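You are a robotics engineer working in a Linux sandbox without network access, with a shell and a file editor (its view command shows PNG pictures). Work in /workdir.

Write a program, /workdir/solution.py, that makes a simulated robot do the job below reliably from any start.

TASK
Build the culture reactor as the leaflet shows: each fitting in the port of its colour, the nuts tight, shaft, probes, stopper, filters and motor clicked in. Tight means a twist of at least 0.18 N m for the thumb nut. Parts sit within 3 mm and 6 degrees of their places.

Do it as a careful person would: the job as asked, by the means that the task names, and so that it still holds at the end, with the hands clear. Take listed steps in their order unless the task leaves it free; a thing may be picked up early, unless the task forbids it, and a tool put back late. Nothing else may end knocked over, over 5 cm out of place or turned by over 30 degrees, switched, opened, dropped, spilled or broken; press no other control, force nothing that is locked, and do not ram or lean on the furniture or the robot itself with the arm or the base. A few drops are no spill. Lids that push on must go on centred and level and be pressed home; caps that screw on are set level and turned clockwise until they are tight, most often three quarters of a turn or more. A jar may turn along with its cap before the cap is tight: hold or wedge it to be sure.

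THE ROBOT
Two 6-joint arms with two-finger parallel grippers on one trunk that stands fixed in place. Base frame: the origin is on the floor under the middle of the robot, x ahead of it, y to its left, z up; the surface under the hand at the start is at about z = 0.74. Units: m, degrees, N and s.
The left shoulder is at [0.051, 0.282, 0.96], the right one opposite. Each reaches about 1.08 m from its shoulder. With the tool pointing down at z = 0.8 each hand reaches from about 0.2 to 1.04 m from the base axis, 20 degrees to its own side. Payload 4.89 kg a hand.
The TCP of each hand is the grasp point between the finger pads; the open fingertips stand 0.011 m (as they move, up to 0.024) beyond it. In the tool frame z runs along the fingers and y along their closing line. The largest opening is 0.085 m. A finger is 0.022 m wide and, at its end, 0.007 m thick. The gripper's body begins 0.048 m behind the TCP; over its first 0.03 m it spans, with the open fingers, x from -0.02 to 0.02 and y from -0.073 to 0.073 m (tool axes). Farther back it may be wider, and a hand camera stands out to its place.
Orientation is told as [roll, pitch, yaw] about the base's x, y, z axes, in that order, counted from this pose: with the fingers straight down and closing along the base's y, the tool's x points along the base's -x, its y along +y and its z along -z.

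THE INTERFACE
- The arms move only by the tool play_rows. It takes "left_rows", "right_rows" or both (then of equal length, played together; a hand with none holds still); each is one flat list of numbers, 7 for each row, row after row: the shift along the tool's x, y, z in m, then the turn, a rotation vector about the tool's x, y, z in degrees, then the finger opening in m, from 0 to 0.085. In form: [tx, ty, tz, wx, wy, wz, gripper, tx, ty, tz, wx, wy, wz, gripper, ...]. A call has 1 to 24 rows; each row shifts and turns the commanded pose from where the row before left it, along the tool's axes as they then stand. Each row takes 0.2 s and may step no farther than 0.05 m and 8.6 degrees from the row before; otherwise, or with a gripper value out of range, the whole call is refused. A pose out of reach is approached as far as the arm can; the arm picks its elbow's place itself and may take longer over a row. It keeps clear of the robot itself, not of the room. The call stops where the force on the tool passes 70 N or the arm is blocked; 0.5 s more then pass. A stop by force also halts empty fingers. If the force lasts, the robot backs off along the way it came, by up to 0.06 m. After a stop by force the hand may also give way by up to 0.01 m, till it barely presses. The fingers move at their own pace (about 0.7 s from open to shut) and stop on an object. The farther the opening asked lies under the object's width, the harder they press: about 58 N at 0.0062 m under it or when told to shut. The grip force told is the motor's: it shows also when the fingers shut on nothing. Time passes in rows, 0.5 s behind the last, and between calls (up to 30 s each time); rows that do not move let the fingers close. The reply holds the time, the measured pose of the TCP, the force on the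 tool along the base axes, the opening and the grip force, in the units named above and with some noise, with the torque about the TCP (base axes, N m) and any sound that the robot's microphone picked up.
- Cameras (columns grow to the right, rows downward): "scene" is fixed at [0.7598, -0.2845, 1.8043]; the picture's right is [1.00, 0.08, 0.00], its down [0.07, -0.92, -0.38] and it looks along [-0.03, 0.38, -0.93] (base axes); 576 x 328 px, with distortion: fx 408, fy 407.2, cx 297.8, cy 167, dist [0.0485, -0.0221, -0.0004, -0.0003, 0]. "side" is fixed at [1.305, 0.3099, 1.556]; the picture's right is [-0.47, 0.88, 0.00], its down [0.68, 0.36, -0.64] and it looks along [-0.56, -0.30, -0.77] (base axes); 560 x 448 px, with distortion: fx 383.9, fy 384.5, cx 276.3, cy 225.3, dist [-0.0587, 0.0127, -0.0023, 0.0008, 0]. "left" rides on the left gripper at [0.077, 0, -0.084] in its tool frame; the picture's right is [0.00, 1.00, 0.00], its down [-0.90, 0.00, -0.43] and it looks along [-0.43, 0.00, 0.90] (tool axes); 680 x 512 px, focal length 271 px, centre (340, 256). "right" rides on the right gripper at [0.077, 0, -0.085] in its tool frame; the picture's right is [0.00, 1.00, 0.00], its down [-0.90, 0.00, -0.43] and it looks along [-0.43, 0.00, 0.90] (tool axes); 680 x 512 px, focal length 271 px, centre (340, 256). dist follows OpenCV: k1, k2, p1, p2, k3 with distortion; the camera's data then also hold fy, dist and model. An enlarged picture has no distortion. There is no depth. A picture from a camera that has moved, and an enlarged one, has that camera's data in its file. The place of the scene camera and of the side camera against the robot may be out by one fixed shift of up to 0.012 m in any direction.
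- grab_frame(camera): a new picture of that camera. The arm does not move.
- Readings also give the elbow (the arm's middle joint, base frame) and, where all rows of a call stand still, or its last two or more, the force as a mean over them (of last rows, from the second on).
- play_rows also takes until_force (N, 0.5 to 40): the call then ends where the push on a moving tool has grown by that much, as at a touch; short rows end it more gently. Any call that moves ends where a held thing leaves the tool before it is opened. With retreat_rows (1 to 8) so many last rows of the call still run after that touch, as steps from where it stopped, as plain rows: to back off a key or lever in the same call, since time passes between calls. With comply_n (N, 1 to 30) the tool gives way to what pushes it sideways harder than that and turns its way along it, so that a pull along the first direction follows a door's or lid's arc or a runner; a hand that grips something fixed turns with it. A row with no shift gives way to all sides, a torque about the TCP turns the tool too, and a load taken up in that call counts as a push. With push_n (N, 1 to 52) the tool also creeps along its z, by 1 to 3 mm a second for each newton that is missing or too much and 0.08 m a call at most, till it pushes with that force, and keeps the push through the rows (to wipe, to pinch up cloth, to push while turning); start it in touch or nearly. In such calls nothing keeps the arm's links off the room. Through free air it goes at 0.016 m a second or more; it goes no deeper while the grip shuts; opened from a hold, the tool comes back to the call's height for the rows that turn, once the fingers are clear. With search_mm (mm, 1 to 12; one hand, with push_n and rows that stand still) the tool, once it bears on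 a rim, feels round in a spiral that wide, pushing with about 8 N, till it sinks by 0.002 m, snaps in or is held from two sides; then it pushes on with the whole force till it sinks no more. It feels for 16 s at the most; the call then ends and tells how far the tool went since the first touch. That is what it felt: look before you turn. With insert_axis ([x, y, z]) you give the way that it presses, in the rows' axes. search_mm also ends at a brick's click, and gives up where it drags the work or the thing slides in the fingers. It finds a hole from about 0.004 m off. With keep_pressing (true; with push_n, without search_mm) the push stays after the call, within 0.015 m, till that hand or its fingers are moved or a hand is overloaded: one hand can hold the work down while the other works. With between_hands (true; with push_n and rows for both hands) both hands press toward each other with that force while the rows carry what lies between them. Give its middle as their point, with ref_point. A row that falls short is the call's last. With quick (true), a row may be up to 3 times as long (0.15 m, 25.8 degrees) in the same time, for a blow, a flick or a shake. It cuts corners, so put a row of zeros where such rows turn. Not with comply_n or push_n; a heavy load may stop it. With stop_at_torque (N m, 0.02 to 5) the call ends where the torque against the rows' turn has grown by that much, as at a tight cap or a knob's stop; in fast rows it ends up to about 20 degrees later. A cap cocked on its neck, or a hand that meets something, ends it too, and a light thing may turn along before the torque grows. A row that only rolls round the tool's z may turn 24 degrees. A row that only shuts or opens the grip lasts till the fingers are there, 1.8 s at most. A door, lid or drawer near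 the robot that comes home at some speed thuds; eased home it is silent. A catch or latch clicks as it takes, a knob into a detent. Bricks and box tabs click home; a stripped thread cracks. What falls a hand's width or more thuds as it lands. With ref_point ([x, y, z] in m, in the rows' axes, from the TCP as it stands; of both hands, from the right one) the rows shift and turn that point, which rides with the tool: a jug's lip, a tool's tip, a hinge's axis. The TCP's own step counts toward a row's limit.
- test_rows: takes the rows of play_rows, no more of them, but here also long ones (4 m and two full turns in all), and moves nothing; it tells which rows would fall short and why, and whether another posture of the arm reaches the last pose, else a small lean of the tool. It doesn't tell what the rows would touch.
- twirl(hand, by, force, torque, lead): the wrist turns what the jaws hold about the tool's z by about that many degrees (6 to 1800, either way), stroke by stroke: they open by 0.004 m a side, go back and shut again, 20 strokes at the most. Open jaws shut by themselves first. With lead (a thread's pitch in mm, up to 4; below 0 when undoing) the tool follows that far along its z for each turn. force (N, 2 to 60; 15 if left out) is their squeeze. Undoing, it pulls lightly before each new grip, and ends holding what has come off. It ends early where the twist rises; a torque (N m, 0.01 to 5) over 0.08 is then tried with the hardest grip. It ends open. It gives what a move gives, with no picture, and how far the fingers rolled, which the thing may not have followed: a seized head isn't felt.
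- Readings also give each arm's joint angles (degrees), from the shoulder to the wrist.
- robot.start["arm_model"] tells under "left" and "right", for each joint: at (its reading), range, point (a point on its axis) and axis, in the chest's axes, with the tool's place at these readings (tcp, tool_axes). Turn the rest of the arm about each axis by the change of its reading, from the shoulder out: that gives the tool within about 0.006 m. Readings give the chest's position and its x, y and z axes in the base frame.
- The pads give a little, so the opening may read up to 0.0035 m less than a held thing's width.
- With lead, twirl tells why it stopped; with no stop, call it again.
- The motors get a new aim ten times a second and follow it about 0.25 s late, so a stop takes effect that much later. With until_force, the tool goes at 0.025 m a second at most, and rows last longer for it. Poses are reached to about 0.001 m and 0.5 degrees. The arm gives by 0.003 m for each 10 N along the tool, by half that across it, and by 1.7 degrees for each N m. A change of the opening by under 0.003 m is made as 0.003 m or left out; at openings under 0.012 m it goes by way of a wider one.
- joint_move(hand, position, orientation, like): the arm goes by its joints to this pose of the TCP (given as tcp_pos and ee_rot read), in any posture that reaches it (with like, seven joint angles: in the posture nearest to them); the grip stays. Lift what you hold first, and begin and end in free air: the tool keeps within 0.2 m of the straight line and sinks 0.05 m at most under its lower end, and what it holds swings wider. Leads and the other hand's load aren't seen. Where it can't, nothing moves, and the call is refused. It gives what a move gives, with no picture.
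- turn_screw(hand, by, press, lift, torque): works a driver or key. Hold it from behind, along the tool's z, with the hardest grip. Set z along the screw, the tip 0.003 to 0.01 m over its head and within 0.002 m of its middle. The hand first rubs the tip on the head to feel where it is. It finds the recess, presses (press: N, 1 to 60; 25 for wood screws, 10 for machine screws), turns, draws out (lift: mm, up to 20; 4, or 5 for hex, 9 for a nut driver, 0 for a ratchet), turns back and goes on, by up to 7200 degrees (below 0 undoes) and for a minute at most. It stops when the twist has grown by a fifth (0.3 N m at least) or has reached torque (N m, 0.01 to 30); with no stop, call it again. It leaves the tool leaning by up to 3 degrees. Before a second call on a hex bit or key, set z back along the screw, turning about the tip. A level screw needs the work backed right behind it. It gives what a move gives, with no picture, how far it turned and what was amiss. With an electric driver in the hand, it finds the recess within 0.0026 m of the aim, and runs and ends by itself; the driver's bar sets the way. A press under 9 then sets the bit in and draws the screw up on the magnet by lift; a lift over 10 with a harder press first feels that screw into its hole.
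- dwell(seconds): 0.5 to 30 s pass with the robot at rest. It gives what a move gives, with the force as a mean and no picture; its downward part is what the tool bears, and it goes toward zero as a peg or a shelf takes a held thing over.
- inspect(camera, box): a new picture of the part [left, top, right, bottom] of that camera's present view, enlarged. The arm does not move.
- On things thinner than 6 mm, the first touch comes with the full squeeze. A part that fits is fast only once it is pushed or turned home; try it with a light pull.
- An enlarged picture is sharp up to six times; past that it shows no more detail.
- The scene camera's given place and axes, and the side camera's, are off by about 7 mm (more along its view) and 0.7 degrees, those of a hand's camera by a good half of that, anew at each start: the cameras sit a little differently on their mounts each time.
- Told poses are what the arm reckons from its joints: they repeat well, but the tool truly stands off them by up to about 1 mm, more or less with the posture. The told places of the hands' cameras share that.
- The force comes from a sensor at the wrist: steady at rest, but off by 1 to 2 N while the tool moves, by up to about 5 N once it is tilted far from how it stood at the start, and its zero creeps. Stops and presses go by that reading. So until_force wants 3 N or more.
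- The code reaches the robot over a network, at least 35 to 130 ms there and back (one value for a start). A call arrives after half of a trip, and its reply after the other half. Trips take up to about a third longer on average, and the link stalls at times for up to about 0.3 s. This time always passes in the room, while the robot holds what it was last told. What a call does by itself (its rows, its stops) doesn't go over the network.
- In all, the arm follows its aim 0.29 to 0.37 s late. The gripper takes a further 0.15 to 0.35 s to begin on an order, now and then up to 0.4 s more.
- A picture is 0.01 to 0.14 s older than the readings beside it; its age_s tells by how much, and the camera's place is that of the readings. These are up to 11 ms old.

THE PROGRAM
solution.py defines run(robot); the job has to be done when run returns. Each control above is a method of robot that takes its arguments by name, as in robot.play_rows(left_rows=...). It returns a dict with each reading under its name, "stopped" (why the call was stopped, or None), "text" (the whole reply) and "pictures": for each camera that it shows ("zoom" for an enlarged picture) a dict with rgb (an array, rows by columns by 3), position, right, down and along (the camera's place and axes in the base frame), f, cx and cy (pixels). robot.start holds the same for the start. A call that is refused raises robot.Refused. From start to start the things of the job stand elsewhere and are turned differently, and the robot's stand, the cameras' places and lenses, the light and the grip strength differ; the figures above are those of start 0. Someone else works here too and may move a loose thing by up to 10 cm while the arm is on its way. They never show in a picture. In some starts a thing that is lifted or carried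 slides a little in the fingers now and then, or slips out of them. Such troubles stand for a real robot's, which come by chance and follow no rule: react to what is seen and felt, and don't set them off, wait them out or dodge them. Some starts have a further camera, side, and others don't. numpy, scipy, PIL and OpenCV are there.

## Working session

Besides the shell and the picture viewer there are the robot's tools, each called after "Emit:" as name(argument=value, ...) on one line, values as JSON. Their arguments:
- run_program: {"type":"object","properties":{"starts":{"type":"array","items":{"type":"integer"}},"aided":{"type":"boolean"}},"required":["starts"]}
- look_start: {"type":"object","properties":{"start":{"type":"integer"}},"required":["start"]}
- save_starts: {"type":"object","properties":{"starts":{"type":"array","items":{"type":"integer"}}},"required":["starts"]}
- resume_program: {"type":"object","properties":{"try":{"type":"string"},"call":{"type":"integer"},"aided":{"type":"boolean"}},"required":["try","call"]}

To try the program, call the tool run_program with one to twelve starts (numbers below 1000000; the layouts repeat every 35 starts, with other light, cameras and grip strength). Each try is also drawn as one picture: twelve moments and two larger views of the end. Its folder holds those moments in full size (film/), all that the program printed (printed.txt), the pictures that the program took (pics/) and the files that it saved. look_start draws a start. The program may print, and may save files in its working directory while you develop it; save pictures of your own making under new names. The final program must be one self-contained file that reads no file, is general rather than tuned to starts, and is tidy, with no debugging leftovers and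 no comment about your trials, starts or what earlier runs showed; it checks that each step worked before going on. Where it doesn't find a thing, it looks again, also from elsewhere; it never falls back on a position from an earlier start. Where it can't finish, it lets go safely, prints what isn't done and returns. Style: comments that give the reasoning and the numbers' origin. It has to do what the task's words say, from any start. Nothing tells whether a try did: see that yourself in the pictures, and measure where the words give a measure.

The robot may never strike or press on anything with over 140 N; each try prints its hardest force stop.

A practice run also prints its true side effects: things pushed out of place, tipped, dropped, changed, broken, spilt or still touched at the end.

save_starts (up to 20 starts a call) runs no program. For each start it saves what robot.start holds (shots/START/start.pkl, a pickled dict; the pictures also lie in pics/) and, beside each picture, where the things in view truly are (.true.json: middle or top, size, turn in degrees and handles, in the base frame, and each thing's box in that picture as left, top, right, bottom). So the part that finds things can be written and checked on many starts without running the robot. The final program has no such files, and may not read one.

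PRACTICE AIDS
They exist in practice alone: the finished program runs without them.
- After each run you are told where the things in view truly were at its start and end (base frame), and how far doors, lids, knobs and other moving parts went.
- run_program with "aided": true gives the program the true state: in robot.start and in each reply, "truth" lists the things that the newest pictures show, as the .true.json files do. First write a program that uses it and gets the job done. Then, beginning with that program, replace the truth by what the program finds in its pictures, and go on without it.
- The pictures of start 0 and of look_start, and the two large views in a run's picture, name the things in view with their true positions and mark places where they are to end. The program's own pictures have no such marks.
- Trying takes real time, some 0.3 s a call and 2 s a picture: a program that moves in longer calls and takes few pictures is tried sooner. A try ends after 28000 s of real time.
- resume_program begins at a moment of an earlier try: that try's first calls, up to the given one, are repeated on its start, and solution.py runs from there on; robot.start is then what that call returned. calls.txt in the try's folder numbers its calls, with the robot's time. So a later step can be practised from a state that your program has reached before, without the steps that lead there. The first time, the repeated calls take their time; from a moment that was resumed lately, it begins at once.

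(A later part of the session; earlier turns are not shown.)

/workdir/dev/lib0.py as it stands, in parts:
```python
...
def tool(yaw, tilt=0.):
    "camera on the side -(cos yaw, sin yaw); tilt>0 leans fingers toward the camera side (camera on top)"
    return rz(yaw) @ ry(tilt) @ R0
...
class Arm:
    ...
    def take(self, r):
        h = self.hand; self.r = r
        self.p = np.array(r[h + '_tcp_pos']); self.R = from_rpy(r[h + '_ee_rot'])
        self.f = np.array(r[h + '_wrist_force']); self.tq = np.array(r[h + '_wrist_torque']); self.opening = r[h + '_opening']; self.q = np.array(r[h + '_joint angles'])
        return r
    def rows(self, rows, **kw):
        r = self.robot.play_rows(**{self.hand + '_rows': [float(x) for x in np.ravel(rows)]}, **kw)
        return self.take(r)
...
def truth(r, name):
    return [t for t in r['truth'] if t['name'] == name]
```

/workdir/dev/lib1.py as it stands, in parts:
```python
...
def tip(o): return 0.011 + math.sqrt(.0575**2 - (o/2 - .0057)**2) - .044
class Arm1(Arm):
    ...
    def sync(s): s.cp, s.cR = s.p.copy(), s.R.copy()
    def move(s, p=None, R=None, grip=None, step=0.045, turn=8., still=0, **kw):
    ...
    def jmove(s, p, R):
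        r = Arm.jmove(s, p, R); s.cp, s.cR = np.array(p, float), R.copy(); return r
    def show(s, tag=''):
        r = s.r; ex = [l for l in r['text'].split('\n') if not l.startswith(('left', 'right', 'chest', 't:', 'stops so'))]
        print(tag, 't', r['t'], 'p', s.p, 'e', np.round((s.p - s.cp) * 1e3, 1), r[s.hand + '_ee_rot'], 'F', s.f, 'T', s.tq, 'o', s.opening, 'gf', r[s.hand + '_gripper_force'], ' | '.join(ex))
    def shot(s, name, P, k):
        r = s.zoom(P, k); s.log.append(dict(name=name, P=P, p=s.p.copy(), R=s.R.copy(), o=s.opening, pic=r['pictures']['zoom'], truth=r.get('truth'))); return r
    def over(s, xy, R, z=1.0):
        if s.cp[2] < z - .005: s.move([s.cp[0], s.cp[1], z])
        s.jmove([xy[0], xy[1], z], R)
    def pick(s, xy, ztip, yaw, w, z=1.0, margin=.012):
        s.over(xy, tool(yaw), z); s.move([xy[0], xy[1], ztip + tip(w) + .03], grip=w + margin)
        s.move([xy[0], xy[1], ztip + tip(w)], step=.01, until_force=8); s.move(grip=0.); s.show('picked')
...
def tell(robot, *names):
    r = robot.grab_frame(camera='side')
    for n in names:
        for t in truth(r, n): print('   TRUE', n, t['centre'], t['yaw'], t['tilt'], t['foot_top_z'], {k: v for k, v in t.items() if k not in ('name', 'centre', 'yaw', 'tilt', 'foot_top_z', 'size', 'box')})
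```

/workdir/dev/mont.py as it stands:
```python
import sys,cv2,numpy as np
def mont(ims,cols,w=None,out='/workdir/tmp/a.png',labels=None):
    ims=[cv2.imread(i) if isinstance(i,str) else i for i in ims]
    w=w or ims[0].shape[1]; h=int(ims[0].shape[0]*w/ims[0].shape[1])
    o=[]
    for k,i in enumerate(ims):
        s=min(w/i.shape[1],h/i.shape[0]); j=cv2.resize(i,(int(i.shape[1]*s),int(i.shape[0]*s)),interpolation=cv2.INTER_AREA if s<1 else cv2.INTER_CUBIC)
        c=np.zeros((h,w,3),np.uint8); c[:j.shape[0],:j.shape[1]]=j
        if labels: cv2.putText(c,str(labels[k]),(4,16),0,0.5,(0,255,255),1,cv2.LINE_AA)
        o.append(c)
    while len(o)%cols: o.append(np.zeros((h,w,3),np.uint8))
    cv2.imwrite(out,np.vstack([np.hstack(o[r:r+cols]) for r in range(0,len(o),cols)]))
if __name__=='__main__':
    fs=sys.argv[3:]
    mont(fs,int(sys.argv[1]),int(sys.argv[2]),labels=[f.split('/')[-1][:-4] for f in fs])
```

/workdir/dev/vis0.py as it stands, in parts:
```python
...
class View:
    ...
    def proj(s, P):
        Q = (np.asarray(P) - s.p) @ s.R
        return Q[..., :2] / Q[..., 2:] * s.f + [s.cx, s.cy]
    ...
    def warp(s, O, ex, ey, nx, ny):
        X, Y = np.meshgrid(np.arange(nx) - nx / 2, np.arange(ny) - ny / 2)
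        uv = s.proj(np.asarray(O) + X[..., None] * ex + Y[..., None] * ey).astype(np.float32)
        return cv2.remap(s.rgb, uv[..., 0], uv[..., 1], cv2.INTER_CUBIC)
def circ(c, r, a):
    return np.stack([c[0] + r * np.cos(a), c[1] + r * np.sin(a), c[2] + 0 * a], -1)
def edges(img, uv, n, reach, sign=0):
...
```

View /workdir/tmp/a.png

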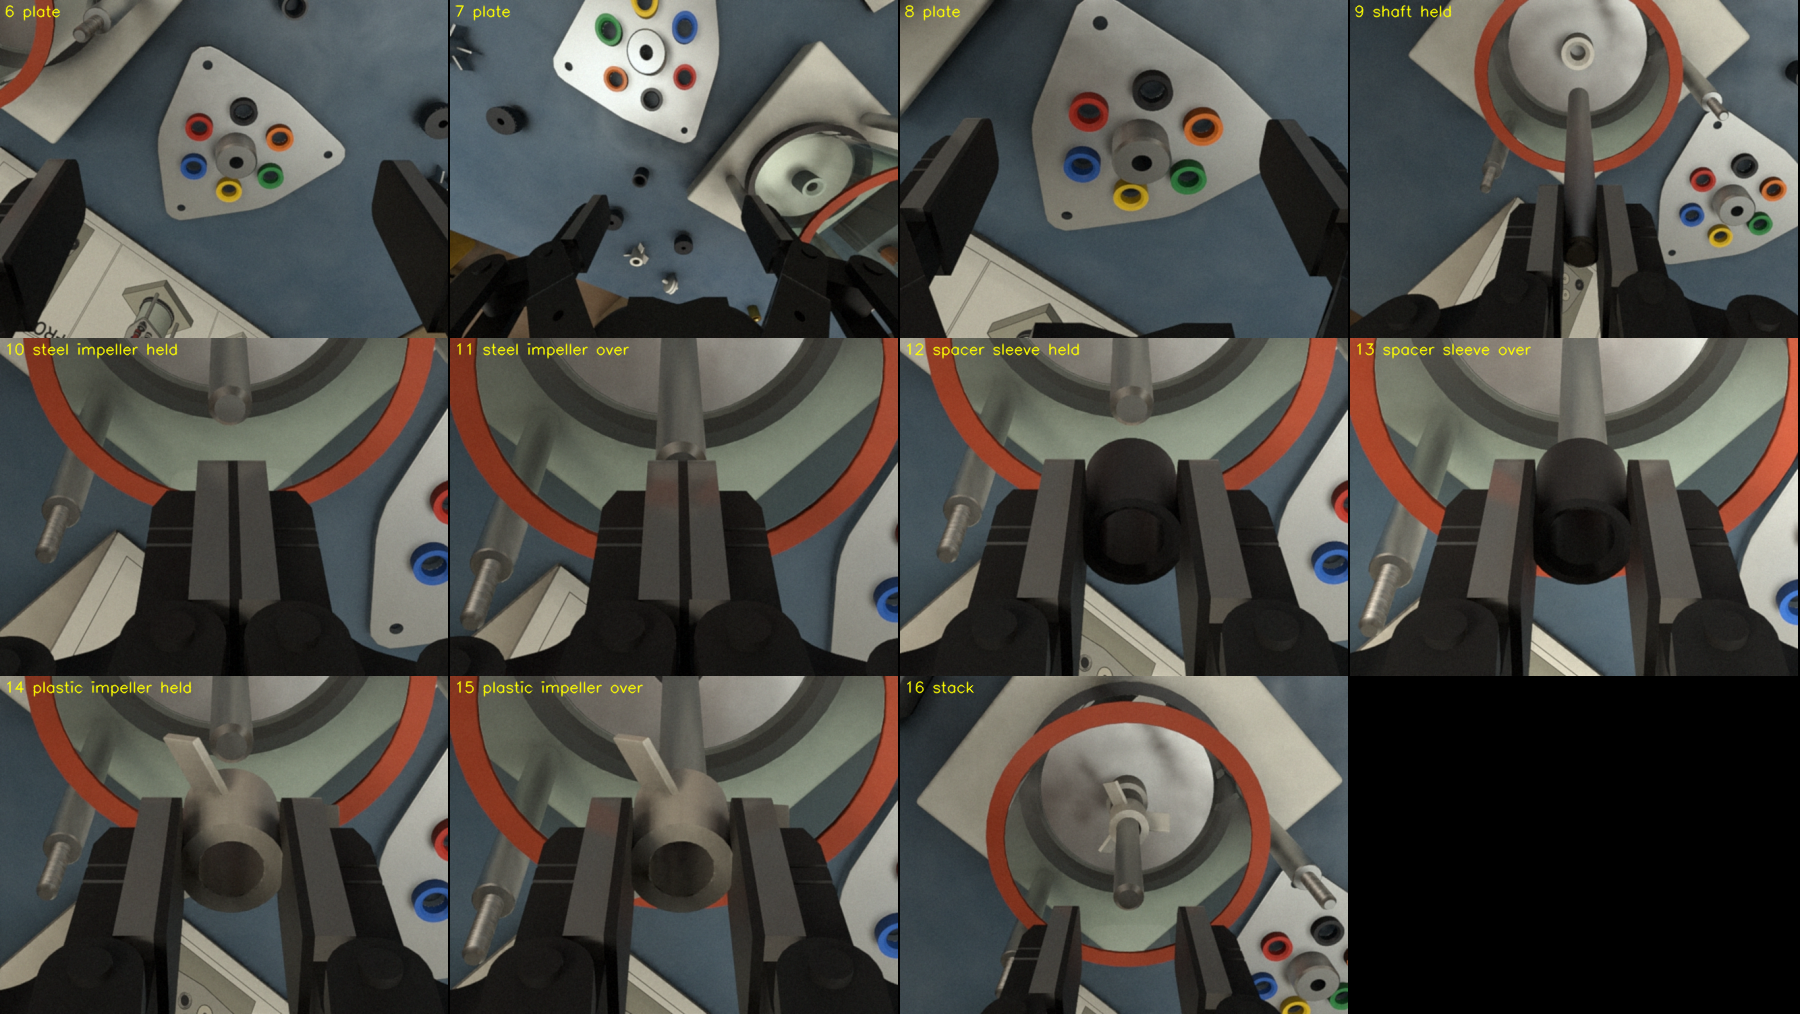

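```bash
cd /workdir/dev && cat > c2.py <<'EOF'
import pickle; from vis0 import *; from mont import mont
A = np.linspace(0, 2 * np.pi, 90, endpoint=False)
def orange(v):
    f = cv2.GaussianBlur(v.rgb.astype(np.float32), (0, 0), .8); return f[..., 0] - f[..., 1]
def calib(log):
    V = [View(l['pic']) for l in log if l['name'] == 'ring']; x = np.r_[np.zeros(6), log[0]['P'][:2]]
    for reach in [30, 30, 15, 8, 4]:
        obs = []
        for v in V:
            for r, sg in ((.056, -1), (.0488, 1)):
                c = [*x[6:], .85]; v.set(x[:6]); uv = v.proj(circ(c, r, A)); t = v.proj(circ(c, r, A + .01)) - uv; n = t[:, ::-1] * [1, -1]; n /= np.linalg.norm(n, axis=1)[:, None]
                n *= np.sign(((v.proj(circ(c, r + .001, A)) - uv) * n).sum(1))[:, None]
                e, w = edges(orange(v), uv, n, reach, sg); obs.append((v, r, e, n, w > .4 * np.percentile(w, 70)))
        res = lambda x: np.concatenate([((v.set(x[:6]).proj(circ([*x[6:], .85], r, A)) - e) * n).sum(1) * w for v, r, e, n, w in obs] + [x[:3] / .005, x[3:6] / .01])
        s = least_squares(res, x, loss='cauchy', f_scale=max(1, reach / 8), x_scale=.001); x = s.x
    print(np.round(x[:3] * 1e3, 2), np.round(np.degrees(x[3:6]), 3), np.round(x[6:], 5), np.median(np.abs(s.fun)))
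    return x[:6]
def grid(im, s, n, m, y0=0):
    im = np.ascontiguousarray((255 * (im[:, :, ::-1] / 255.) ** .7).astype(np.uint8))
    for k in range(-200, 201, 1):
        u = int(round(n / 2 + k * .001 / s)); w = int(round(m / 2 - (k - y0) * .001 / s))
        L = 14 if k % 10 == 0 else 9 if k % 5 == 0 else 4
        cv2.line(im, (u, 0), (u, L), (0, 255, 255), 1); cv2.line(im, (0, w), (L, w), (0, 255, 255), 1); cv2.line(im, (n, w), (n - L, w), (0, 255, 255), 1)
        if k % 10 == 0:
            cv2.putText(im, str(k), (u - 8, 26), 0, .35, (0, 255, 255)); cv2.putText(im, str(k), (16, w + 4), 0, .35, (0, 255, 255))
    return im
def top(v, c, s=.0001, n=480, m=480, yaw=0):
    a = math.radians(yaw)
    return grid(v.warp(c, s * np.array([math.cos(a), math.sin(a), 0]), s * np.array([math.sin(a), -math.cos(a), 0]), n, m), s, n, m)
def side(v, c, zc, s=.0001, n=480, m=480):
    d = np.array(c[:2]) - v.p[:2]; d /= np.linalg.norm(d)
    return grid(v.warp([c[0], c[1], .74 + zc / 1000], s * np.array([d[1], -d[0], 0]), s * np.array([0, 0, -1.]), n, m), s, n, m, y0=zc)
def fitc(Vs, c, r, ch, sg, reaches=(12, 8, 4, 3), freez=True):
    x = np.array([*c, r]); x0 = x.copy()
    for reach in reaches:
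        obs = []
        for v in Vs:
            uv = v.proj(circ(x, x[3], A)); n = v.proj(circ(x, x[3], A + .01)) - uv; n = n[:, ::-1] * [1, -1]; n /= np.linalg.norm(n, axis=1)[:, None]
            n *= np.sign(((v.proj(circ(x, x[3] + .001, A)) - uv) * n).sum(1))[:, None]
            e, w = edges(ch(v), uv, n, reach, sg); obs.append((v, e, n, w > .3 * np.percentile(w, 70)))
        x = least_squares(lambda x: np.concatenate([((v.proj(circ(x, x[3], A)) - e) * n).sum(1) * w for v, e, n, w in obs] + [(x - x0) / [.01, .01, .01 if freez else 1e-6, .01]]), x, loss='cauchy', f_scale=reach / 5, x_scale=.001).x
    return x
def gray(v): return cv2.GaussianBlur(v.rgb.astype(np.float32).mean(2), (0, 0), .8)
EOF
cat > c3.py <<'EOF'
from c2 import *
log = pickle.load(open('/workdir/tmp/e3.pkl', 'rb')); cal = calib(log); np.save('/workdir/tmp/cal7.npy', cal)
V = [View(l['pic'], cal) for l in log]
a=math.radians(-128); c=np.array([.966,.319])-.0105*np.array([-math.sin(a),math.cos(a)])
b=fitc([V[6],V[7],V[8]],[*c,.764],.0045,gray,1,(20,12,8,4,3)); print(b); c=b[:2]
for k in range(3):
    t=a+math.radians(90+120*k); h=fitc([V[6],V[7],V[8]],[c[0]+.075*math.cos(t),c[1]+.075*math.sin(t),.744],.0035,gray,1); print(h, np.hypot(*(h[:2]-c)), math.degrees(math.atan2(*(h[:2]-c)[::-1])))
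rk=pickle.load(open('/workdir/tmp/survey.pkl','rb')); V0=[View(l['pic'],np.load('/workdir/tmp/cal0.npy')) for l in rk]
o=np.array([.0008,.0005])
mont([top(V[6],[*c,.744],.0003,640,640,-128),top(V[7],[*c,.750],.00016,640,640,-128),side(V[8],c,12,.00014,640,640),
  np.hstack([side(V0[29],o+p,65,.0002,213,640) for p in ([.415,-.001],[.461,.005],[.507,.011])]),np.hstack([side(V0[30],o+p,65,.0002,213,640) for p in ([.422,-.048],[.467,-.042],[.513,-.036])]),
  top(V0[28],[.465,-.018,.78],.0003,640,640,7)],3,640)
EOF
python3 c3.py
```

```text
[-1.29  5.15  4.89] [ 0.186  0.043 -0.073] [0.81711 0.19216] 0.22212380277666674
[0.95495587 0.32745452 0.76446456 0.00528768]
[1.01193909 0.28134828 0.74712016 0.00345494] 0.0732998858723717 -38.977001613647
[0.95973715 0.40117053 0.7455388  0.00343297] 0.07387090785405682 86.28895168418207
[0.88402698 0.30640967 0.74636883 0.00346176] 0.07398509077429491 -163.4741950495447
```

View /workdir/tmp/a.png

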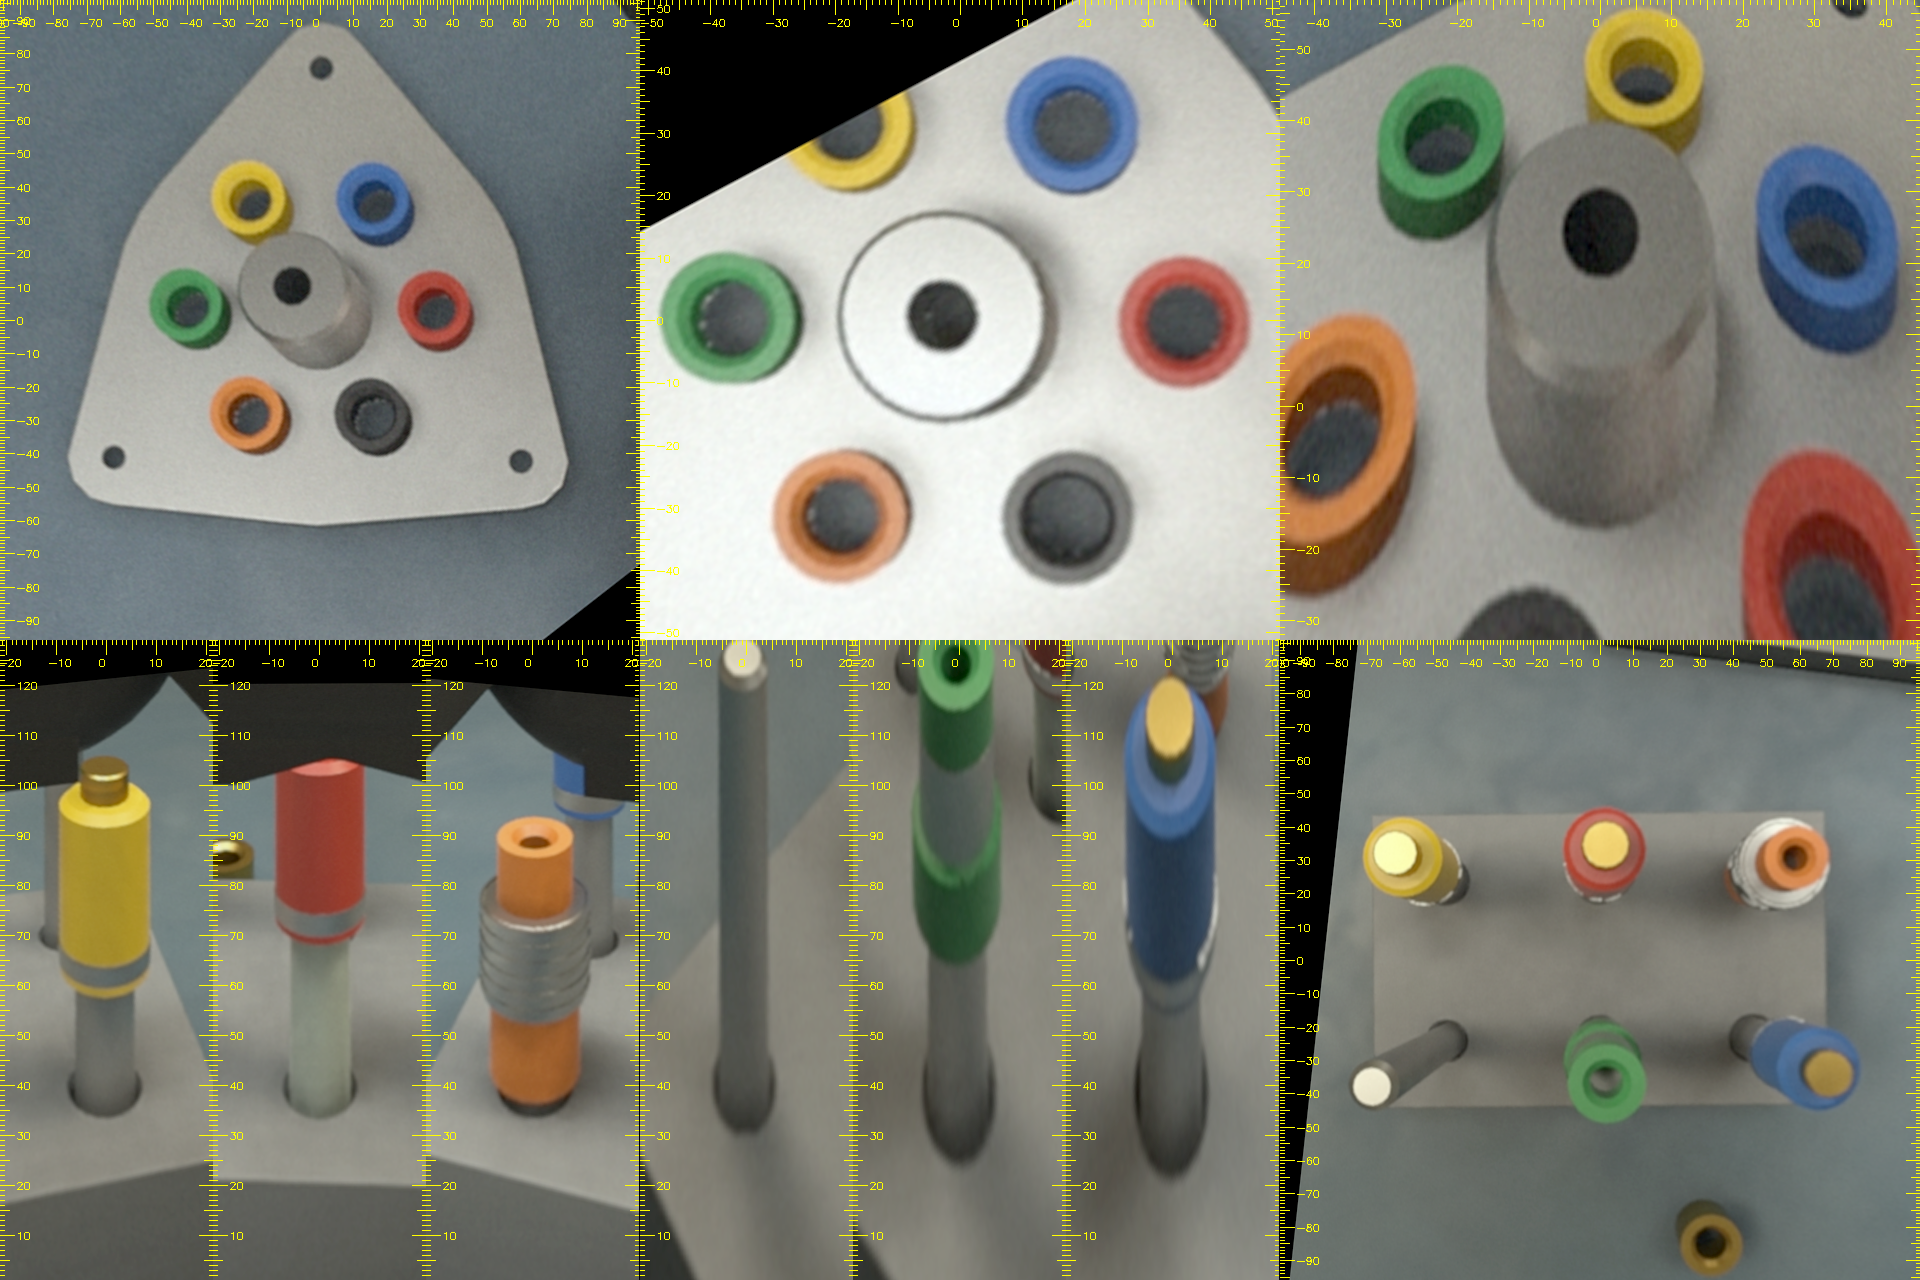

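```bash
cd /workdir/dev
cat > e4.py <<'EOF'
import sys; sys.path.insert(0,'/workdir/dev')
from lib1 import *
def run(robot):
    L = Arm1(robot, 'left'); r0 = robot.grab_frame(camera='side'); T = lambda n, k=0: np.array(truth(r0, n)[k]['centre'])
    C = np.array([.8175, .1922]); B = -133.
    pol = lambda r, a: C + r * np.array([math.cos(math.radians(a + B)), math.sin(math.radians(a + B))])
    L.move(grip=.05)
    L.over([.88, .3275], tool(0), .93); L.move([.9555, .3275, .80], tool(-8.9)); L.move([.9555, .3275, .7525 + tip(.032)], step=.01, until_force=6); L.move(grip=0, still=2); L.show('plate')
    L.move(L.cp + [-.01, 0, .02], step=.01, still=3); L.show('lift'); L.move(L.cp + [-.04, 0, .15], step=.02)
    L.move([*C, .95], tool(-13), step=.02); L.move(); L.shot('plate held', L.p + [0, 0, -.03], 1.3); tell(robot, 'head plate', 'reactor base')
    L.move([*C, .93]); L.move([*C, .88], step=.004, until_force=5); L.show('down')
    L.move(L.cp + [0, 0, -.01], step=.002, until_force=5); L.show('down')
    L.move(grip=.045, still=2); L.move([*C, .95]); tell(robot, 'head plate', 'reactor base'); L.shot('plate on', [*C, .86], 1.5)
    for k, a in enumerate((90, 215, 325)):
        c = T('thumb nut', k); S = pol(.074, a)
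        L.pick(c, .746, 0, .026, .93)
        L.over(S, tool(0), .93); L.move([*S, .908]); L.move(); L.shot('nut held', L.p + [0, 0, -.03], 4)
        L.move([*S, .88], step=.002, until_force=4); L.show('nut touch')
        if k == 0:
            for i in range(4):
                L.take(robot.twirl(hand='left', by=720, lead=1.0, torque=.3)); L.sync(); L.show('twirl'); tell(robot, 'thumb nut')
                if 'twist' in L.r['text'] or 'torque of' in L.r['text']: break
        elif k == 1:
            L.move(still=3, push_n=5); L.show('push')
            for i in range(3):
                L.rows([[0, 0, 0, 0, 0, 20, 0]] * 7, push_n=5, stop_at_torque=.25); L.sync(); L.show('turn')
                L.move(grip=.034); L.rows([[0, 0, 0, 0, 0, -20, .034]] * 7); L.sync(); L.move(grip=0)
            tell(robot, 'thumb nut')
            for i in range(4):
                L.take(robot.twirl(hand='left', by=1800, lead=2.0, torque=.3)); L.sync(); L.show('twirl')
                if 'twist' in L.r['text'] or 'torque of' in L.r['text']: break
        else: break
        L.move(grip=.04); L.move(L.cp + [0, 0, .04])
    tell(robot, 'thumb nut', 'reactor base', 'head plate')
    pickle.dump(L.log, open('/workdir/tmp/e4.pkl', 'wb'))
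EOF
cp e4.py ../solution.py
cat > /workdir/dev/last.sh <<'EOF'
#!/bin/bash
d=$(ls -d /workdir/runs/* | tail -1); echo $d; tail -1 $d/calls.txt
EOF
chmod +x last.sh
cat > showlog.py <<'EOF'
import pickle,sys
from mont import mont
log=pickle.load(open('/workdir/tmp/'+sys.argv[1]+'.pkl','rb'))
mont([l['pic']['rgb'][:,:,::-1] for l in log],int(sys.argv[2]),int(sys.argv[3]),'/workdir/tmp/a.png',[f"{i} {l['name']}" for i,l in enumerate(log)])
EOF
```

```text
(no output)
```

Emit:
resume_program(try="006_start7", call=112, aided=true)

```text
start 7: the program ran to its end; ended at 579 s after 79 calls; force stops 0; side effects: bio nut is still touched; picture: runs/007_start7/film.png
truly, at the start (base frame, m): reactor base middle [0.818, 0.192, 0.806], turned -133.0 degrees; steel impeller middle [0.993, 0.495, 0.75], turned 62.0 degrees; spacer sleeve middle [0.841, 0.363, 0.75], turned -4.0 degrees; plastic impeller middle [0.713, 0.405, 0.75], turned 87.0 degrees; drive coupling middle [0.53, 0.229, 0.749], turned 12.0 degrees; head plate middle [0.966, 0.319, 0.752], turned -128.0 degrees; air pipe middle [0.721, 0.026, 0.804], turned -128.0 degrees; vent condenser middle [0.712, 0.092, 0.787], turned -128.0 degrees; stirrer shaft middle [0.693, -0.01, 0.804], turned -128.0 degrees; thumb nut middle [0.728, 0.331, 0.749], turned -33.0 degrees; thumb nut middle [0.926, 0.479, 0.749], turned 138.0 degrees; thumb nut middle [0.787, 0.414, 0.749], turned 116.0 degrees; acidity probe middle [0.684, 0.056, 0.799], turned -128.0 degrees; oxygen probe middle [0.75, 0.062, 0.799], turned -128.0 degrees; temperature probe middle [0.655, 0.02, 0.794], turned -128.0 degrees; blanking stopper middle [0.551, 0.171, 0.749], turned 146.0 degrees
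truly, at the end (base frame, m): reactor base middle [0.818, 0.192, 0.806], turned -133.0 degrees; steel impeller middle [1.023, 0.418, 0.75], turned 60.0 degrees; spacer sleeve middle [0.818, 0.192, 0.795], turned -9.0 degrees; plastic impeller middle [0.818, 0.196, 0.814], turned 86.0 degrees; drive coupling middle [0.53, 0.229, 0.749], turned 12.0 degrees; head plate middle [0.827, 0.183, 0.862], turned -133.0 degrees; air pipe middle [0.721, 0.026, 0.804], turned -128.0 degrees; vent condenser middle [0.712, 0.092, 0.787], turned -128.0 degrees; stirrer shaft middle [0.818, 0.192, 0.828], turned -124.0 degrees; thumb nut middle [0.871, 0.142, 0.865], turned -62.0 degrees; thumb nut middle [0.828, 0.266, 0.865], turned 123.0 degrees; thumb nut middle [0.745, 0.177, 0.879], turned 116.0 degrees; acidity probe middle [0.684, 0.056, 0.799], turned -128.0 degrees; oxygen probe middle [0.75, 0.062, 0.799], turned -128.0 degrees; temperature probe middle [0.655, 0.02, 0.794], turned -128.0 degrees; blanking stopper middle [0.551, 0.171, 0.749], turned 146.0 degrees
the wrist rose to the torque asked for
   TRUE thumb nut [0.871, 0.141, 0.865] -63.0 0 [0.856, 0.874] {}
   TRUE thumb nut [0.927, 0.478, 0.749] 138.0 0 [0.74, 0.758] {}
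   TRUE thumb nut [0.787, 0.414, 0.749] 116.0 0 [0.74, 0.758] {}
picked t 399.6 p [0.9264 0.4782 0.7704] e [-0.6  0.2  0.4] [0.0, -0.1, 0.0] F [-0.1 -0.3  0.7] T [ 0.04 -0.03  0.01] o 0.0251 gf 48.4 
nut touch t 407.4 p [0.8282 0.2656 0.8923] e [0. 0. 0.] [-0.1, -0.1, 0.0] F [ 0.4 -1.4  0.7] T [0.12 0.07 0.04] o 0.0251 gf 48.8 stopped in row 10 (left hand): the force on the tool changed by as much as was asked; the commanded pose now lies on the row's line, as far along as the tool got
push t 409.0 p [0.8282 0.2656 0.8923] e [0. 0. 0.] [-0.1, -0.1, 0.0] F [-0.5 -0.5  5.6] T [0.03 0.14 0.05] o 0.0251 gf 48.6 
turn t 411.1 p [0.8283 0.2656 0.8918] e [0. 0. 0.] [-0.2, -0.1, -139.7] F [ 0.1 -0.5  4.8] T [0.08 0.11 0.04] o 0.0251 gf 48.7 
turn t 418.8 p [0.8283 0.2654 0.8887] e [0. 0. 0.] [-0.1, 0.1, -140.0] F [2.  0.9 3.1] T [0.14 0.11 0.04] o 0.0258 gf 48.4 
turn t 426.1 p [0.8286 0.2659 0.8859] e [0. 0. 0.] [0.0, 0.1, -140.0] F [1.6 1.3 5.3] T [0.06 0.07 0.04] o 0.0255 gf 49.2 
   TRUE thumb nut [0.871, 0.142, 0.865] -62.0 0 [0.856, 0.874] {}
   TRUE thumb nut [0.828, 0.266, 0.87] 77.0 0 [0.861, 0.879] {}
   TRUE thumb nut [0.787, 0.414, 0.749] 116.0 0 [0.74, 0.758] {}
twirl t 498.4 p [0.8282 0.2658 0.8812] e [0. 0. 0.] [0.8, -0.4, -149.6] F [ 0.2 -0.3  0.2] T [0.01 0.04 0.01] o 0.0376 gf 0.1 fingers rolled: 1050.0 | strokes: 7
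twirl t 561.2 p [0.8284 0.2658 0.8799] e [0. 0. 0.] [-0.1, -0.7, -71.8] F [ 0.  -0.4  0.3] T [ 0.02  0.   -0.01] o 0.0376 gf 0.0 fingers rolled: 684.0 | strokes: 6 | stopped: the twist at the wrist rose to the torque asked for
picked t 571.6 p [0.787  0.4142 0.7701] e [0.  0.2 0.1] [-0.1, -0.1, -0.1] F [ 0.3 -1.   0.9] T [0.12 0.04 0.02] o 0.0258 gf 49.0 
nut touch t 578.6 p [0.7448 0.1767 0.9006] e [0. 0. 0.] [-0.1, -0.1, -0.1] F [ 0.2 -0.8  0.4] T [0.13 0.02 0.03] o 0.0258 gf 48.7 stopped in row 7 (left hand): the force on the tool changed by as much as was asked; the commanded pose now lies on the row's line, as far along as the tool got
   TRUE thumb nut [0.871, 0.142, 0.865] -62.0 0 [0.856, 0.874] {}
   TRUE thumb nut [0.828, 0.266, 0.865] 123.0 0 [0.856, 0.874] {}
   TRUE thumb nut [0.745, 0.177, 0.879] 116.0 0 [0.87, 0.888] {}
   TRUE reactor base [0.818, 0.192, 0.806] -133.0 0 [0.74, 0.872] {}
   TRUE head plate [0.827, 0.183, 0.862] -133.0 0 [0.85, 0.874] {}
```

```bash
cd /workdir; cut -c1-360 runs/007_start7/printed.txt | grep -v "TRUE thumb nut \[0.9\|TRUE thumb nut \[0.787" | head -22; python3 -c "
import sys; sys.path.insert(0,'dev')
import pickle
from mont import mont
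log=pickle.load(open('tmp/e4.pkl','rb'))
mont([l['pic']['rgb'][:,:,::-1] for l in log[:3]],3,500,'tmp/a.png',[l['name'] for l in log])
"
```

```text
plate t 182.7 p [0.9553 0.3274 0.7757] e [-0.2 -0.1 -0.4] [-0.1, 0.0, -9.0] F [-0.5 -0.5  0.1] T [-0.08  0.01 -0.01] o 0.0319 gf 49.1 
lift t 184.6 p [0.9458 0.3272 0.7962] e [ 0.3 -0.3  0.1] [-0.2, 0.0, -9.0] F [-0.2 -0.5 -3.2] T [ 0.05 -0.03  0.01] o 0.0319 gf 49.1 
   TRUE head plate [0.828, 0.184, 0.926] -132.0 0 [0.914, 0.938] {}
   TRUE reactor base [0.818, 0.192, 0.806] -133.0 0 [0.74, 0.872] {}
down t 194.9 p [0.8179 0.1922 0.8857] e [0. 0. 0.] [-0.1, -0.1, -12.9] F [ 0.2  0.  -1.9] T [-0.07  0.08  0.  ] o 0.0319 gf 48.4 stopped in row 13 (left hand): the force on the tool changed by as much as was asked; the commanded pose now lies on the row's line, as far along as the tool got
down t 196.2 p [0.8179 0.1923 0.8857] e [0. 0. 0.] [-0.1, -0.1, -12.9] F [-0.2  0.2 -1.2] T [-0.09  0.07 -0.03] o 0.0319 gf 49.0 stopped in row 4 (left hand): the force on the tool changed by as much as was asked; the commanded pose now lies on the row's line, as far along as the tool got
   TRUE head plate [0.828, 0.183, 0.862] -133.0 0 [0.85, 0.874] {}
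   TRUE reactor base [0.818, 0.192, 0.806] -133.0 0 [0.74, 0.872] {}
picked t 205.6 p [0.7283 0.3308 0.7701] e [ 0.3 -0.2  0.1] [0.1, 0.1, -0.2] F [-0.7 -0.1  0.2] T [ 0.   -0.08  0.02] o 0.0258 gf 48.8 
nut touch t 213.7 p [0.872  0.1413 0.8921] e [0. 0. 0.] [0.1, 0.1, -0.2] F [ 0.1 -0.2  0.2] T [ 0.   -0.04  0.01] o 0.0258 gf 48.8 stopped in row 10 (left hand): the force on the tool changed by as much as was asked; the commanded pose now lies on the row's line, as far along as the tool got
twirl t 266.1 p [0.871  0.1412 0.8907] e [0. 0. 0.] [0.4, -0.8, -0.1] F [-0.3 -1.1 -0.2] T [ 0.13 -0.04  0.02] o 0.0388 gf 0.0 fingers rolled: 720.0 | strokes: 6
   TRUE thumb nut [0.871, 0.141, 0.869] -34.0 0 [0.86, 0.878] {}
twirl t 321.7 p [0.8715 0.1413 0.8891] e [0. 0. 0.] [0.4, -0.7, 0.6] F [ 0.5 -0.4  0. ] T [ 0.05  0.09 -0.01] o 0.0384 gf 0.0 fingers rolled: 720.0 | strokes: 6
   TRUE thumb nut [0.871, 0.141, 0.867] -35.0 0 [0.858, 0.876] {}
twirl t 376.9 p [0.8714 0.1413 0.8873] e [0. 0. 0.] [0.3, -0.8, 1.7] F [ 0.5 -0.8  0.2] T [0.1  0.08 0.01] o 0.0384 gf 0.1 fingers rolled: 720.0 | strokes: 6
   TRUE thumb nut [0.871, 0.141, 0.865] -37.0 0 [0.856, 0.874] {}
twirl t 390.6 p [0.8715 0.1413 0.8873] e [0. 0. 0.] [0.2, -0.5, -17.3] F [ 0.1 -0.7 -0.6] T [0.09 0.03 0.01] o 0.038 gf 0.3 fingers rolled: 8.0 | strokes: 2 | stopped: the twist at the wrist rose to the torque asked for
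   TRUE thumb nut [0.871, 0.141, 0.865] -63.0 0 [0.856, 0.874] {}
picked t 399.6 p [0.9264 0.4782 0.7704] e [-0.6  0.2  0.4] [0.0, -0.1, 0.0] F [-0.1 -0.3  0.7] T [ 0.04 -0.03  0.01] o 0.0251 gf 48.4 
nut touch t 407.4 p [0.8282 0.2656 0.8923] e [0. 0. 0.] [-0.1, -0.1, 0.0] F [ 0.4 -1.4  0.7] T [0.12 0.07 0.04] o 0.0251 gf 48.8 stopped in row 10 (left hand): the force on the tool changed by as much as was asked; the commanded pose now lies on the row's line, as far along as the tool got
push t 409.0 p [0.8282 0.2656 0.8923] e [0. 0. 0.] [-0.1, -0.1, 0.0] F [-0.5 -0.5  5.6] T [0.03 0.14 0.05] o 0.0251 gf 48.6 
turn t 411.1 p [0.8283 0.2656 0.8918] e [0. 0. 0.] [-0.2, -0.1, -139.7] F [ 0.1 -0.5  4.8] T [0.08 0.11 0.04] o 0.0251 gf 48.7 
```

View /workdir/tmp/a.png

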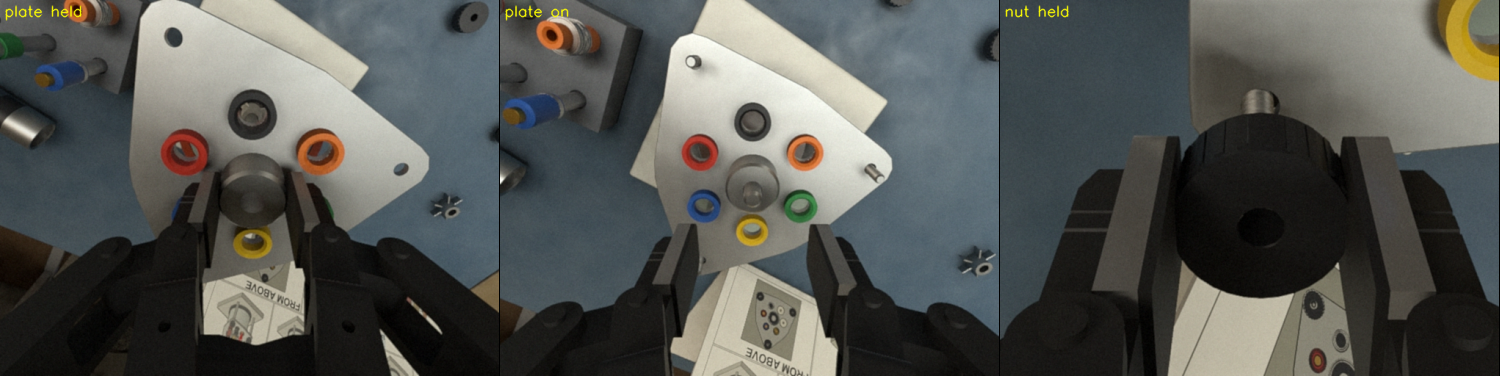

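```bash
cd /workdir/dev
python3 - <<'EOF'
import json,numpy as np
for f,uv,z in (('007',(262,40),.76),('007',(387,279),.752),('008',(334,227),.752),('008',(510,159),.749)):
    p=json.load(open(f'/workdir/runs/003_start7/pics/{f}_zoom.json'))
    d=np.array(p['along'])+np.array(p['right'])*(uv[0]-p['cx'])/p['f']+np.array(p['down'])*(uv[1]-p['cy'])/p['f']
    print(np.round(np.array(p['position'])+d*(z-p['position'][2])/d[2],3))
EOF
tail -3 ../runs/007_start7/calls.txt; head -2 ../runs/007_start7/calls.txt
```

```text
[ 0.788 -0.057  0.76 ]
[0.527 0.055 0.752]
[0.659 0.378 0.752]
[0.565 0.185 0.749]
189 576.6 s inspect
190 578.6 s play_rows
191 578.6 s grab_frame
1 2.1 s joint_move
2 3.0 s play_rows
```

```bash
cd /workdir/dev && cat > e5.py <<'EOF'
import sys; sys.path.insert(0,'/workdir/dev')
from lib1 import *
def run(robot):
    L = Arm1(robot, 'left'); r0 = robot.grab_frame(camera='side'); T = lambda n, k=0: np.array(truth(r0, n)[k]['centre'])
    C = np.array([.8175, .1922]); B = -133.
    pol = lambda r, a: C + r * np.array([math.cos(math.radians(a + B)), math.sin(math.radians(a + B))])
    L.move(still=3, push_n=4, search_mm=3); L.show('search')
    S = L.p[:2].copy(); L.move(grip=.034); L.move([*S, .8925], tool(140)); 
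    for i in range(10):
        n = 13
        L.rows([[0] * 7] + [[0, 0, .001 / 15, 0, 0, 24, 0]] * n, stop_at_torque=.1); L.show('turn'); 
        if L.r['stopped']: break
        L.rows([[0] * 6 + [.034]] + [[0, 0, 0, 0, 0, -24, .034]] * n)
    L.sync(); L.move(still=3); L.show('rest')
    for i in range(5):
        L.rows([[0, 0, 0, 0, 0, 3, 0]] * 2 + [[0] * 7] * 3); L.show('more')
        if abs(L.tq[2]) > .28: break
    L.sync(); L.move(grip=.04); L.move(L.cp + [0, 0, .05]); tell(robot, 'thumb nut')
    for n, P, k in (('motor', [.776, -.07, .76], 2.2), ('filter', [.513, .042, .752], 5), ('filter', [.645, .365, .752], 5), ('stopper', [.551, .171, .749], 5)):
        for yaw, back in ((0, .0), (90, .1), (-90, .1)):
            d = np.array([math.cos(math.radians(yaw)), math.sin(math.radians(yaw)), 0]); p = np.array(P) + d * (.077 - back); 
            if n == 'motor' and yaw == 0: p[0] -= .05
            L.move(grip=.085); L.jmove([p[0], p[1], .93], tool(yaw)); L.move(); L.shot(n, P, 3.6 if n == 'motor' else 6)
    L.pick(T('drive coupling'), .746, 0, .02, .95)
    L.over(C, tool(0), .95); L.move([*C, .924]); L.move([*C, .895], step=.003, until_force=4); L.show('coupling'); L.move(still=3, push_n=15); L.show('push')
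    L.move(grip=.03); L.move([*C, .95]); tell(robot, 'drive coupling')
    for n, a, ln in (('temperature probe', 120, .1), ('oxygen probe', 60, .11), ('acidity probe', 0, .11), ('vent condenser', 240, .086), ('air pipe', 180, .121)):
        S = pol(.036, a); g = .024 if 'probe' in n else .014
        yaw = (a + B + 90 + 90) % 180 - 90; w = .018 if 'probe' in n else .015
        L.pick(T(n), .744 + ln - g, -38, w, .97)
        zend = .861 + (.042 if 'probe' in n else .048 if 'vent' in n else .051) - g + tip(w)
        L.move(L.cp + [0, 0, .05], step=.02); L.over(S, tool(yaw), 1.02); L.move([*S, .866 + ln - g + tip(w)]); L.move(); L.shot(n, L.p + [0, 0, -.05], 2.5)
        L.move([*S, zend + .008], step=.01, until_force=4); L.show(n + ' in %.4f' % zend)
        for i in range(14):
            L.move(L.cp + [0, 0, -.0015], still=2); print('    z %.4f e %.1f Fz %.1f' % (L.p[2], (L.p - L.cp)[2] * 1e3, L.f[2]), [l for l in L.r['text'].split('\n') if 'heard' in l])
            if L.f[2] > 25 or 'heard' in L.r['text']: break
        L.move(L.p); L.move(grip=w + .008); L.move(L.cp + [0, 0, .06]); tell(robot, n)
    pickle.dump(L.log, open('/workdir/tmp/e5.pkl', 'wb'))
EOF
cp e5.py ../solution.py
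```

```text
(no output)
```

Emit:
resume_program(try="007_start7", call=190, aided=true)

```text
start 7: the program ran to its end; ended at 953 s after 231 calls; force stops 0; side effects: none; picture: runs/008_start7/film.png
truly, at the start (base frame, m): reactor base middle [0.818, 0.192, 0.806], turned -133.0 degrees; steel impeller middle [0.993, 0.495, 0.75], turned 62.0 degrees; spacer sleeve middle [0.841, 0.363, 0.75], turned -4.0 degrees; plastic impeller middle [0.713, 0.405, 0.75], turned 87.0 degrees; drive coupling middle [0.53, 0.229, 0.749], turned 12.0 degrees; head plate middle [0.966, 0.319, 0.752], turned -128.0 degrees; air pipe middle [0.721, 0.026, 0.804], turned -128.0 degrees; vent condenser middle [0.712, 0.092, 0.787], turned -128.0 degrees; stirrer shaft middle [0.693, -0.01, 0.804], turned -128.0 degrees; thumb nut middle [0.728, 0.331, 0.749], turned -33.0 degrees; thumb nut middle [0.926, 0.479, 0.749], turned 138.0 degrees; thumb nut middle [0.787, 0.414, 0.749], turned 116.0 degrees; acidity probe middle [0.684, 0.056, 0.799], turned -128.0 degrees; oxygen probe middle [0.75, 0.062, 0.799], turned -128.0 degrees; temperature probe middle [0.655, 0.02, 0.794], turned -128.0 degrees; blanking stopper middle [0.551, 0.171, 0.749], turned 146.0 degrees
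truly, at the end (base frame, m): reactor base middle [0.818, 0.192, 0.806], turned -133.0 degrees; steel impeller middle [1.023, 0.418, 0.75], turned 60.0 degrees; spacer sleeve middle [0.818, 0.192, 0.795], turned -9.0 degrees; plastic impeller middle [0.818, 0.196, 0.814], turned 86.0 degrees; drive coupling middle [0.818, 0.192, 0.883], turned 85.0 degrees; head plate middle [0.828, 0.183, 0.862], turned -133.0 degrees; air pipe middle [0.843, 0.218, 0.848], turned -134.0 degrees; vent condenser middle [0.807, 0.227, 0.866], turned -73.0 degrees; stirrer shaft middle [0.818, 0.192, 0.828], turned -124.0 degrees; thumb nut middle [0.872, 0.142, 0.865], turned -58.0 degrees; thumb nut middle [0.828, 0.265, 0.865], turned 115.0 degrees; thumb nut middle [0.745, 0.177, 0.865], turned 88.0 degrees; acidity probe middle [0.794, 0.165, 0.849], turned -133.0 degrees; oxygen probe middle [0.829, 0.158, 0.848], turned -74.0 degrees; temperature probe middle [0.853, 0.184, 0.853], turned -28.0 degrees; blanking stopper middle [0.551, 0.171, 0.749], turned 146.0 degrees
, 0.158, 0.848] -74.0 0 [0.793, 0.903] {}
picked t 843.9 p [0.6841 0.0562 0.8548] e [0.1 0.2 0.4] [0.1, 0.0, -37.9] F [ 0.7 -0.5  0.1] T [0.09 0.08 0.02] o 0.0179 gf 49.0 
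acidity probe in 0.9034 t 852.9 p [0.7939 0.1659 0.9701] e [0. 0. 0.] [-0.2, 0.1, -42.8] F [ 0.6 -0.1  0.1] T [0.01 0.06 0.  ] o 0.0179 gf 48.8 stopped in row 2 (left hand): the force on the tool changed by as much as was asked; the commanded pose now lies on the row's line, as far along as the tool got
    z 0.9690 e 0.4 Fz 0.2 []
    z 0.9680 e 0.9 Fz -0.1 []
    z 0.9660 e 0.4 Fz 0.0 []
    z 0.9649 e 0.8 Fz -0.4 []
    z 0.9630 e 0.4 Fz -0.2 []
    z 0.9619 e 0.8 Fz -0.3 []
    z 0.9597 e 0.1 Fz -0.8 []
    z 0.9586 e 0.5 Fz -0.2 []
    z 0.9568 e 0.2 Fz 0.4 []
    z 0.9556 e 0.5 Fz -0.1 []
    z 0.9540 e 0.4 Fz -0.5 []
    z 0.9527 e 0.6 Fz -0.1 []
    z 0.9505 e -0.1 Fz -0.1 []
    z 0.9495 e 0.4 Fz 0.2 []
   TRUE acidity probe [0.794, 0.165, 0.849] -133.0 0 [0.794, 0.904] {}
picked t 881.7 p [0.7124 0.0916 0.8422] e [ 0.4 -0.4  1.7] [0.2, 0.0, -38.1] F [ 0.3 -0.7  3.9] T [0.07 0.08 0.  ] o 0.0148 gf 49.2 
vent condenser in 0.9195 t 890.5 p [0.8073 0.2267 0.9272] e [ 0.3  0.1 -0.3] [0.1, -0.1, 17.0] F [ 1.1 -0.8  0.2] T [0.09 0.14 0.02] o 0.0148 gf 48.3 
    z 0.9257 e -0.3 Fz 0.4 []
    z 0.9250 e 0.5 Fz 0.6 []
    z 0.9229 e -0.1 Fz -0.2 []
    z 0.9217 e 0.2 Fz 0.0 []
    z 0.9212 e 1.2 Fz 1.9 []
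    z 0.9212 e 2.7 Fz 4.4 []
    z 0.9212 e 4.2 Fz 8.6 []
    z 0.9212 e 5.7 Fz 9.8 []
    z 0.9212 e 7.2 Fz 14.2 []
    z 0.9212 e 8.7 Fz 15.7 []
    z 0.9212 e 10.2 Fz 19.4 []
    z 0.9212 e 11.7 Fz 21.3 []
    z 0.9208 e 12.8 Fz 24.9 []
    z 0.9208 e 14.3 Fz 26.5 []
   TRUE vent condenser [0.807, 0.227, 0.866] -73.0 0 [0.823, 0.909] {}
picked t 919.7 p [0.7209 0.0264 0.8756] e [-0.1  0.4  0.1] [-0.1, 0.1, -38.0] F [ 0.2 -1.2  0.2] T [0.13 0.04 0.01] o 0.0148 gf 48.4 
air pipe in 0.9225 t 931.0 p [0.8422 0.2189 0.9305] e [0.1 0.4 0. ] [0.0, -0.1, -42.9] F [ 0.4 -1.1  0.1] T [0.14 0.07 0.02] o 0.0148 gf 48.9 
    z 0.9289 e -0.1 Fz 0.0 []
    z 0.9277 e 0.2 Fz 0.2 []
    z 0.9259 e -0.1 Fz -0.1 []
    z 0.9245 e 0.0 Fz -0.4 []
    z 0.9224 e -0.6 Fz 0.0 []
    z 0.9213 e -0.2 Fz -0.3 []
    z 0.9202 e 0.2 Fz 0.0 []
    z 0.9195 e 1.0 Fz 2.6 []
    z 0.9195 e 2.5 Fz 5.4 []
    z 0.9195 e 4.0 Fz 7.1 []
    z 0.9195 e 5.5 Fz 11.1 []
    z 0.9195 e 7.0 Fz 12.3 []
    z 0.9195 e 8.5 Fz 14.7 []
    z 0.9195 e 10.0 Fz 18.1 []
   TRUE air pipe [0.843, 0.218, 0.848] -134.0 0 [0.788, 0.909] {}
```

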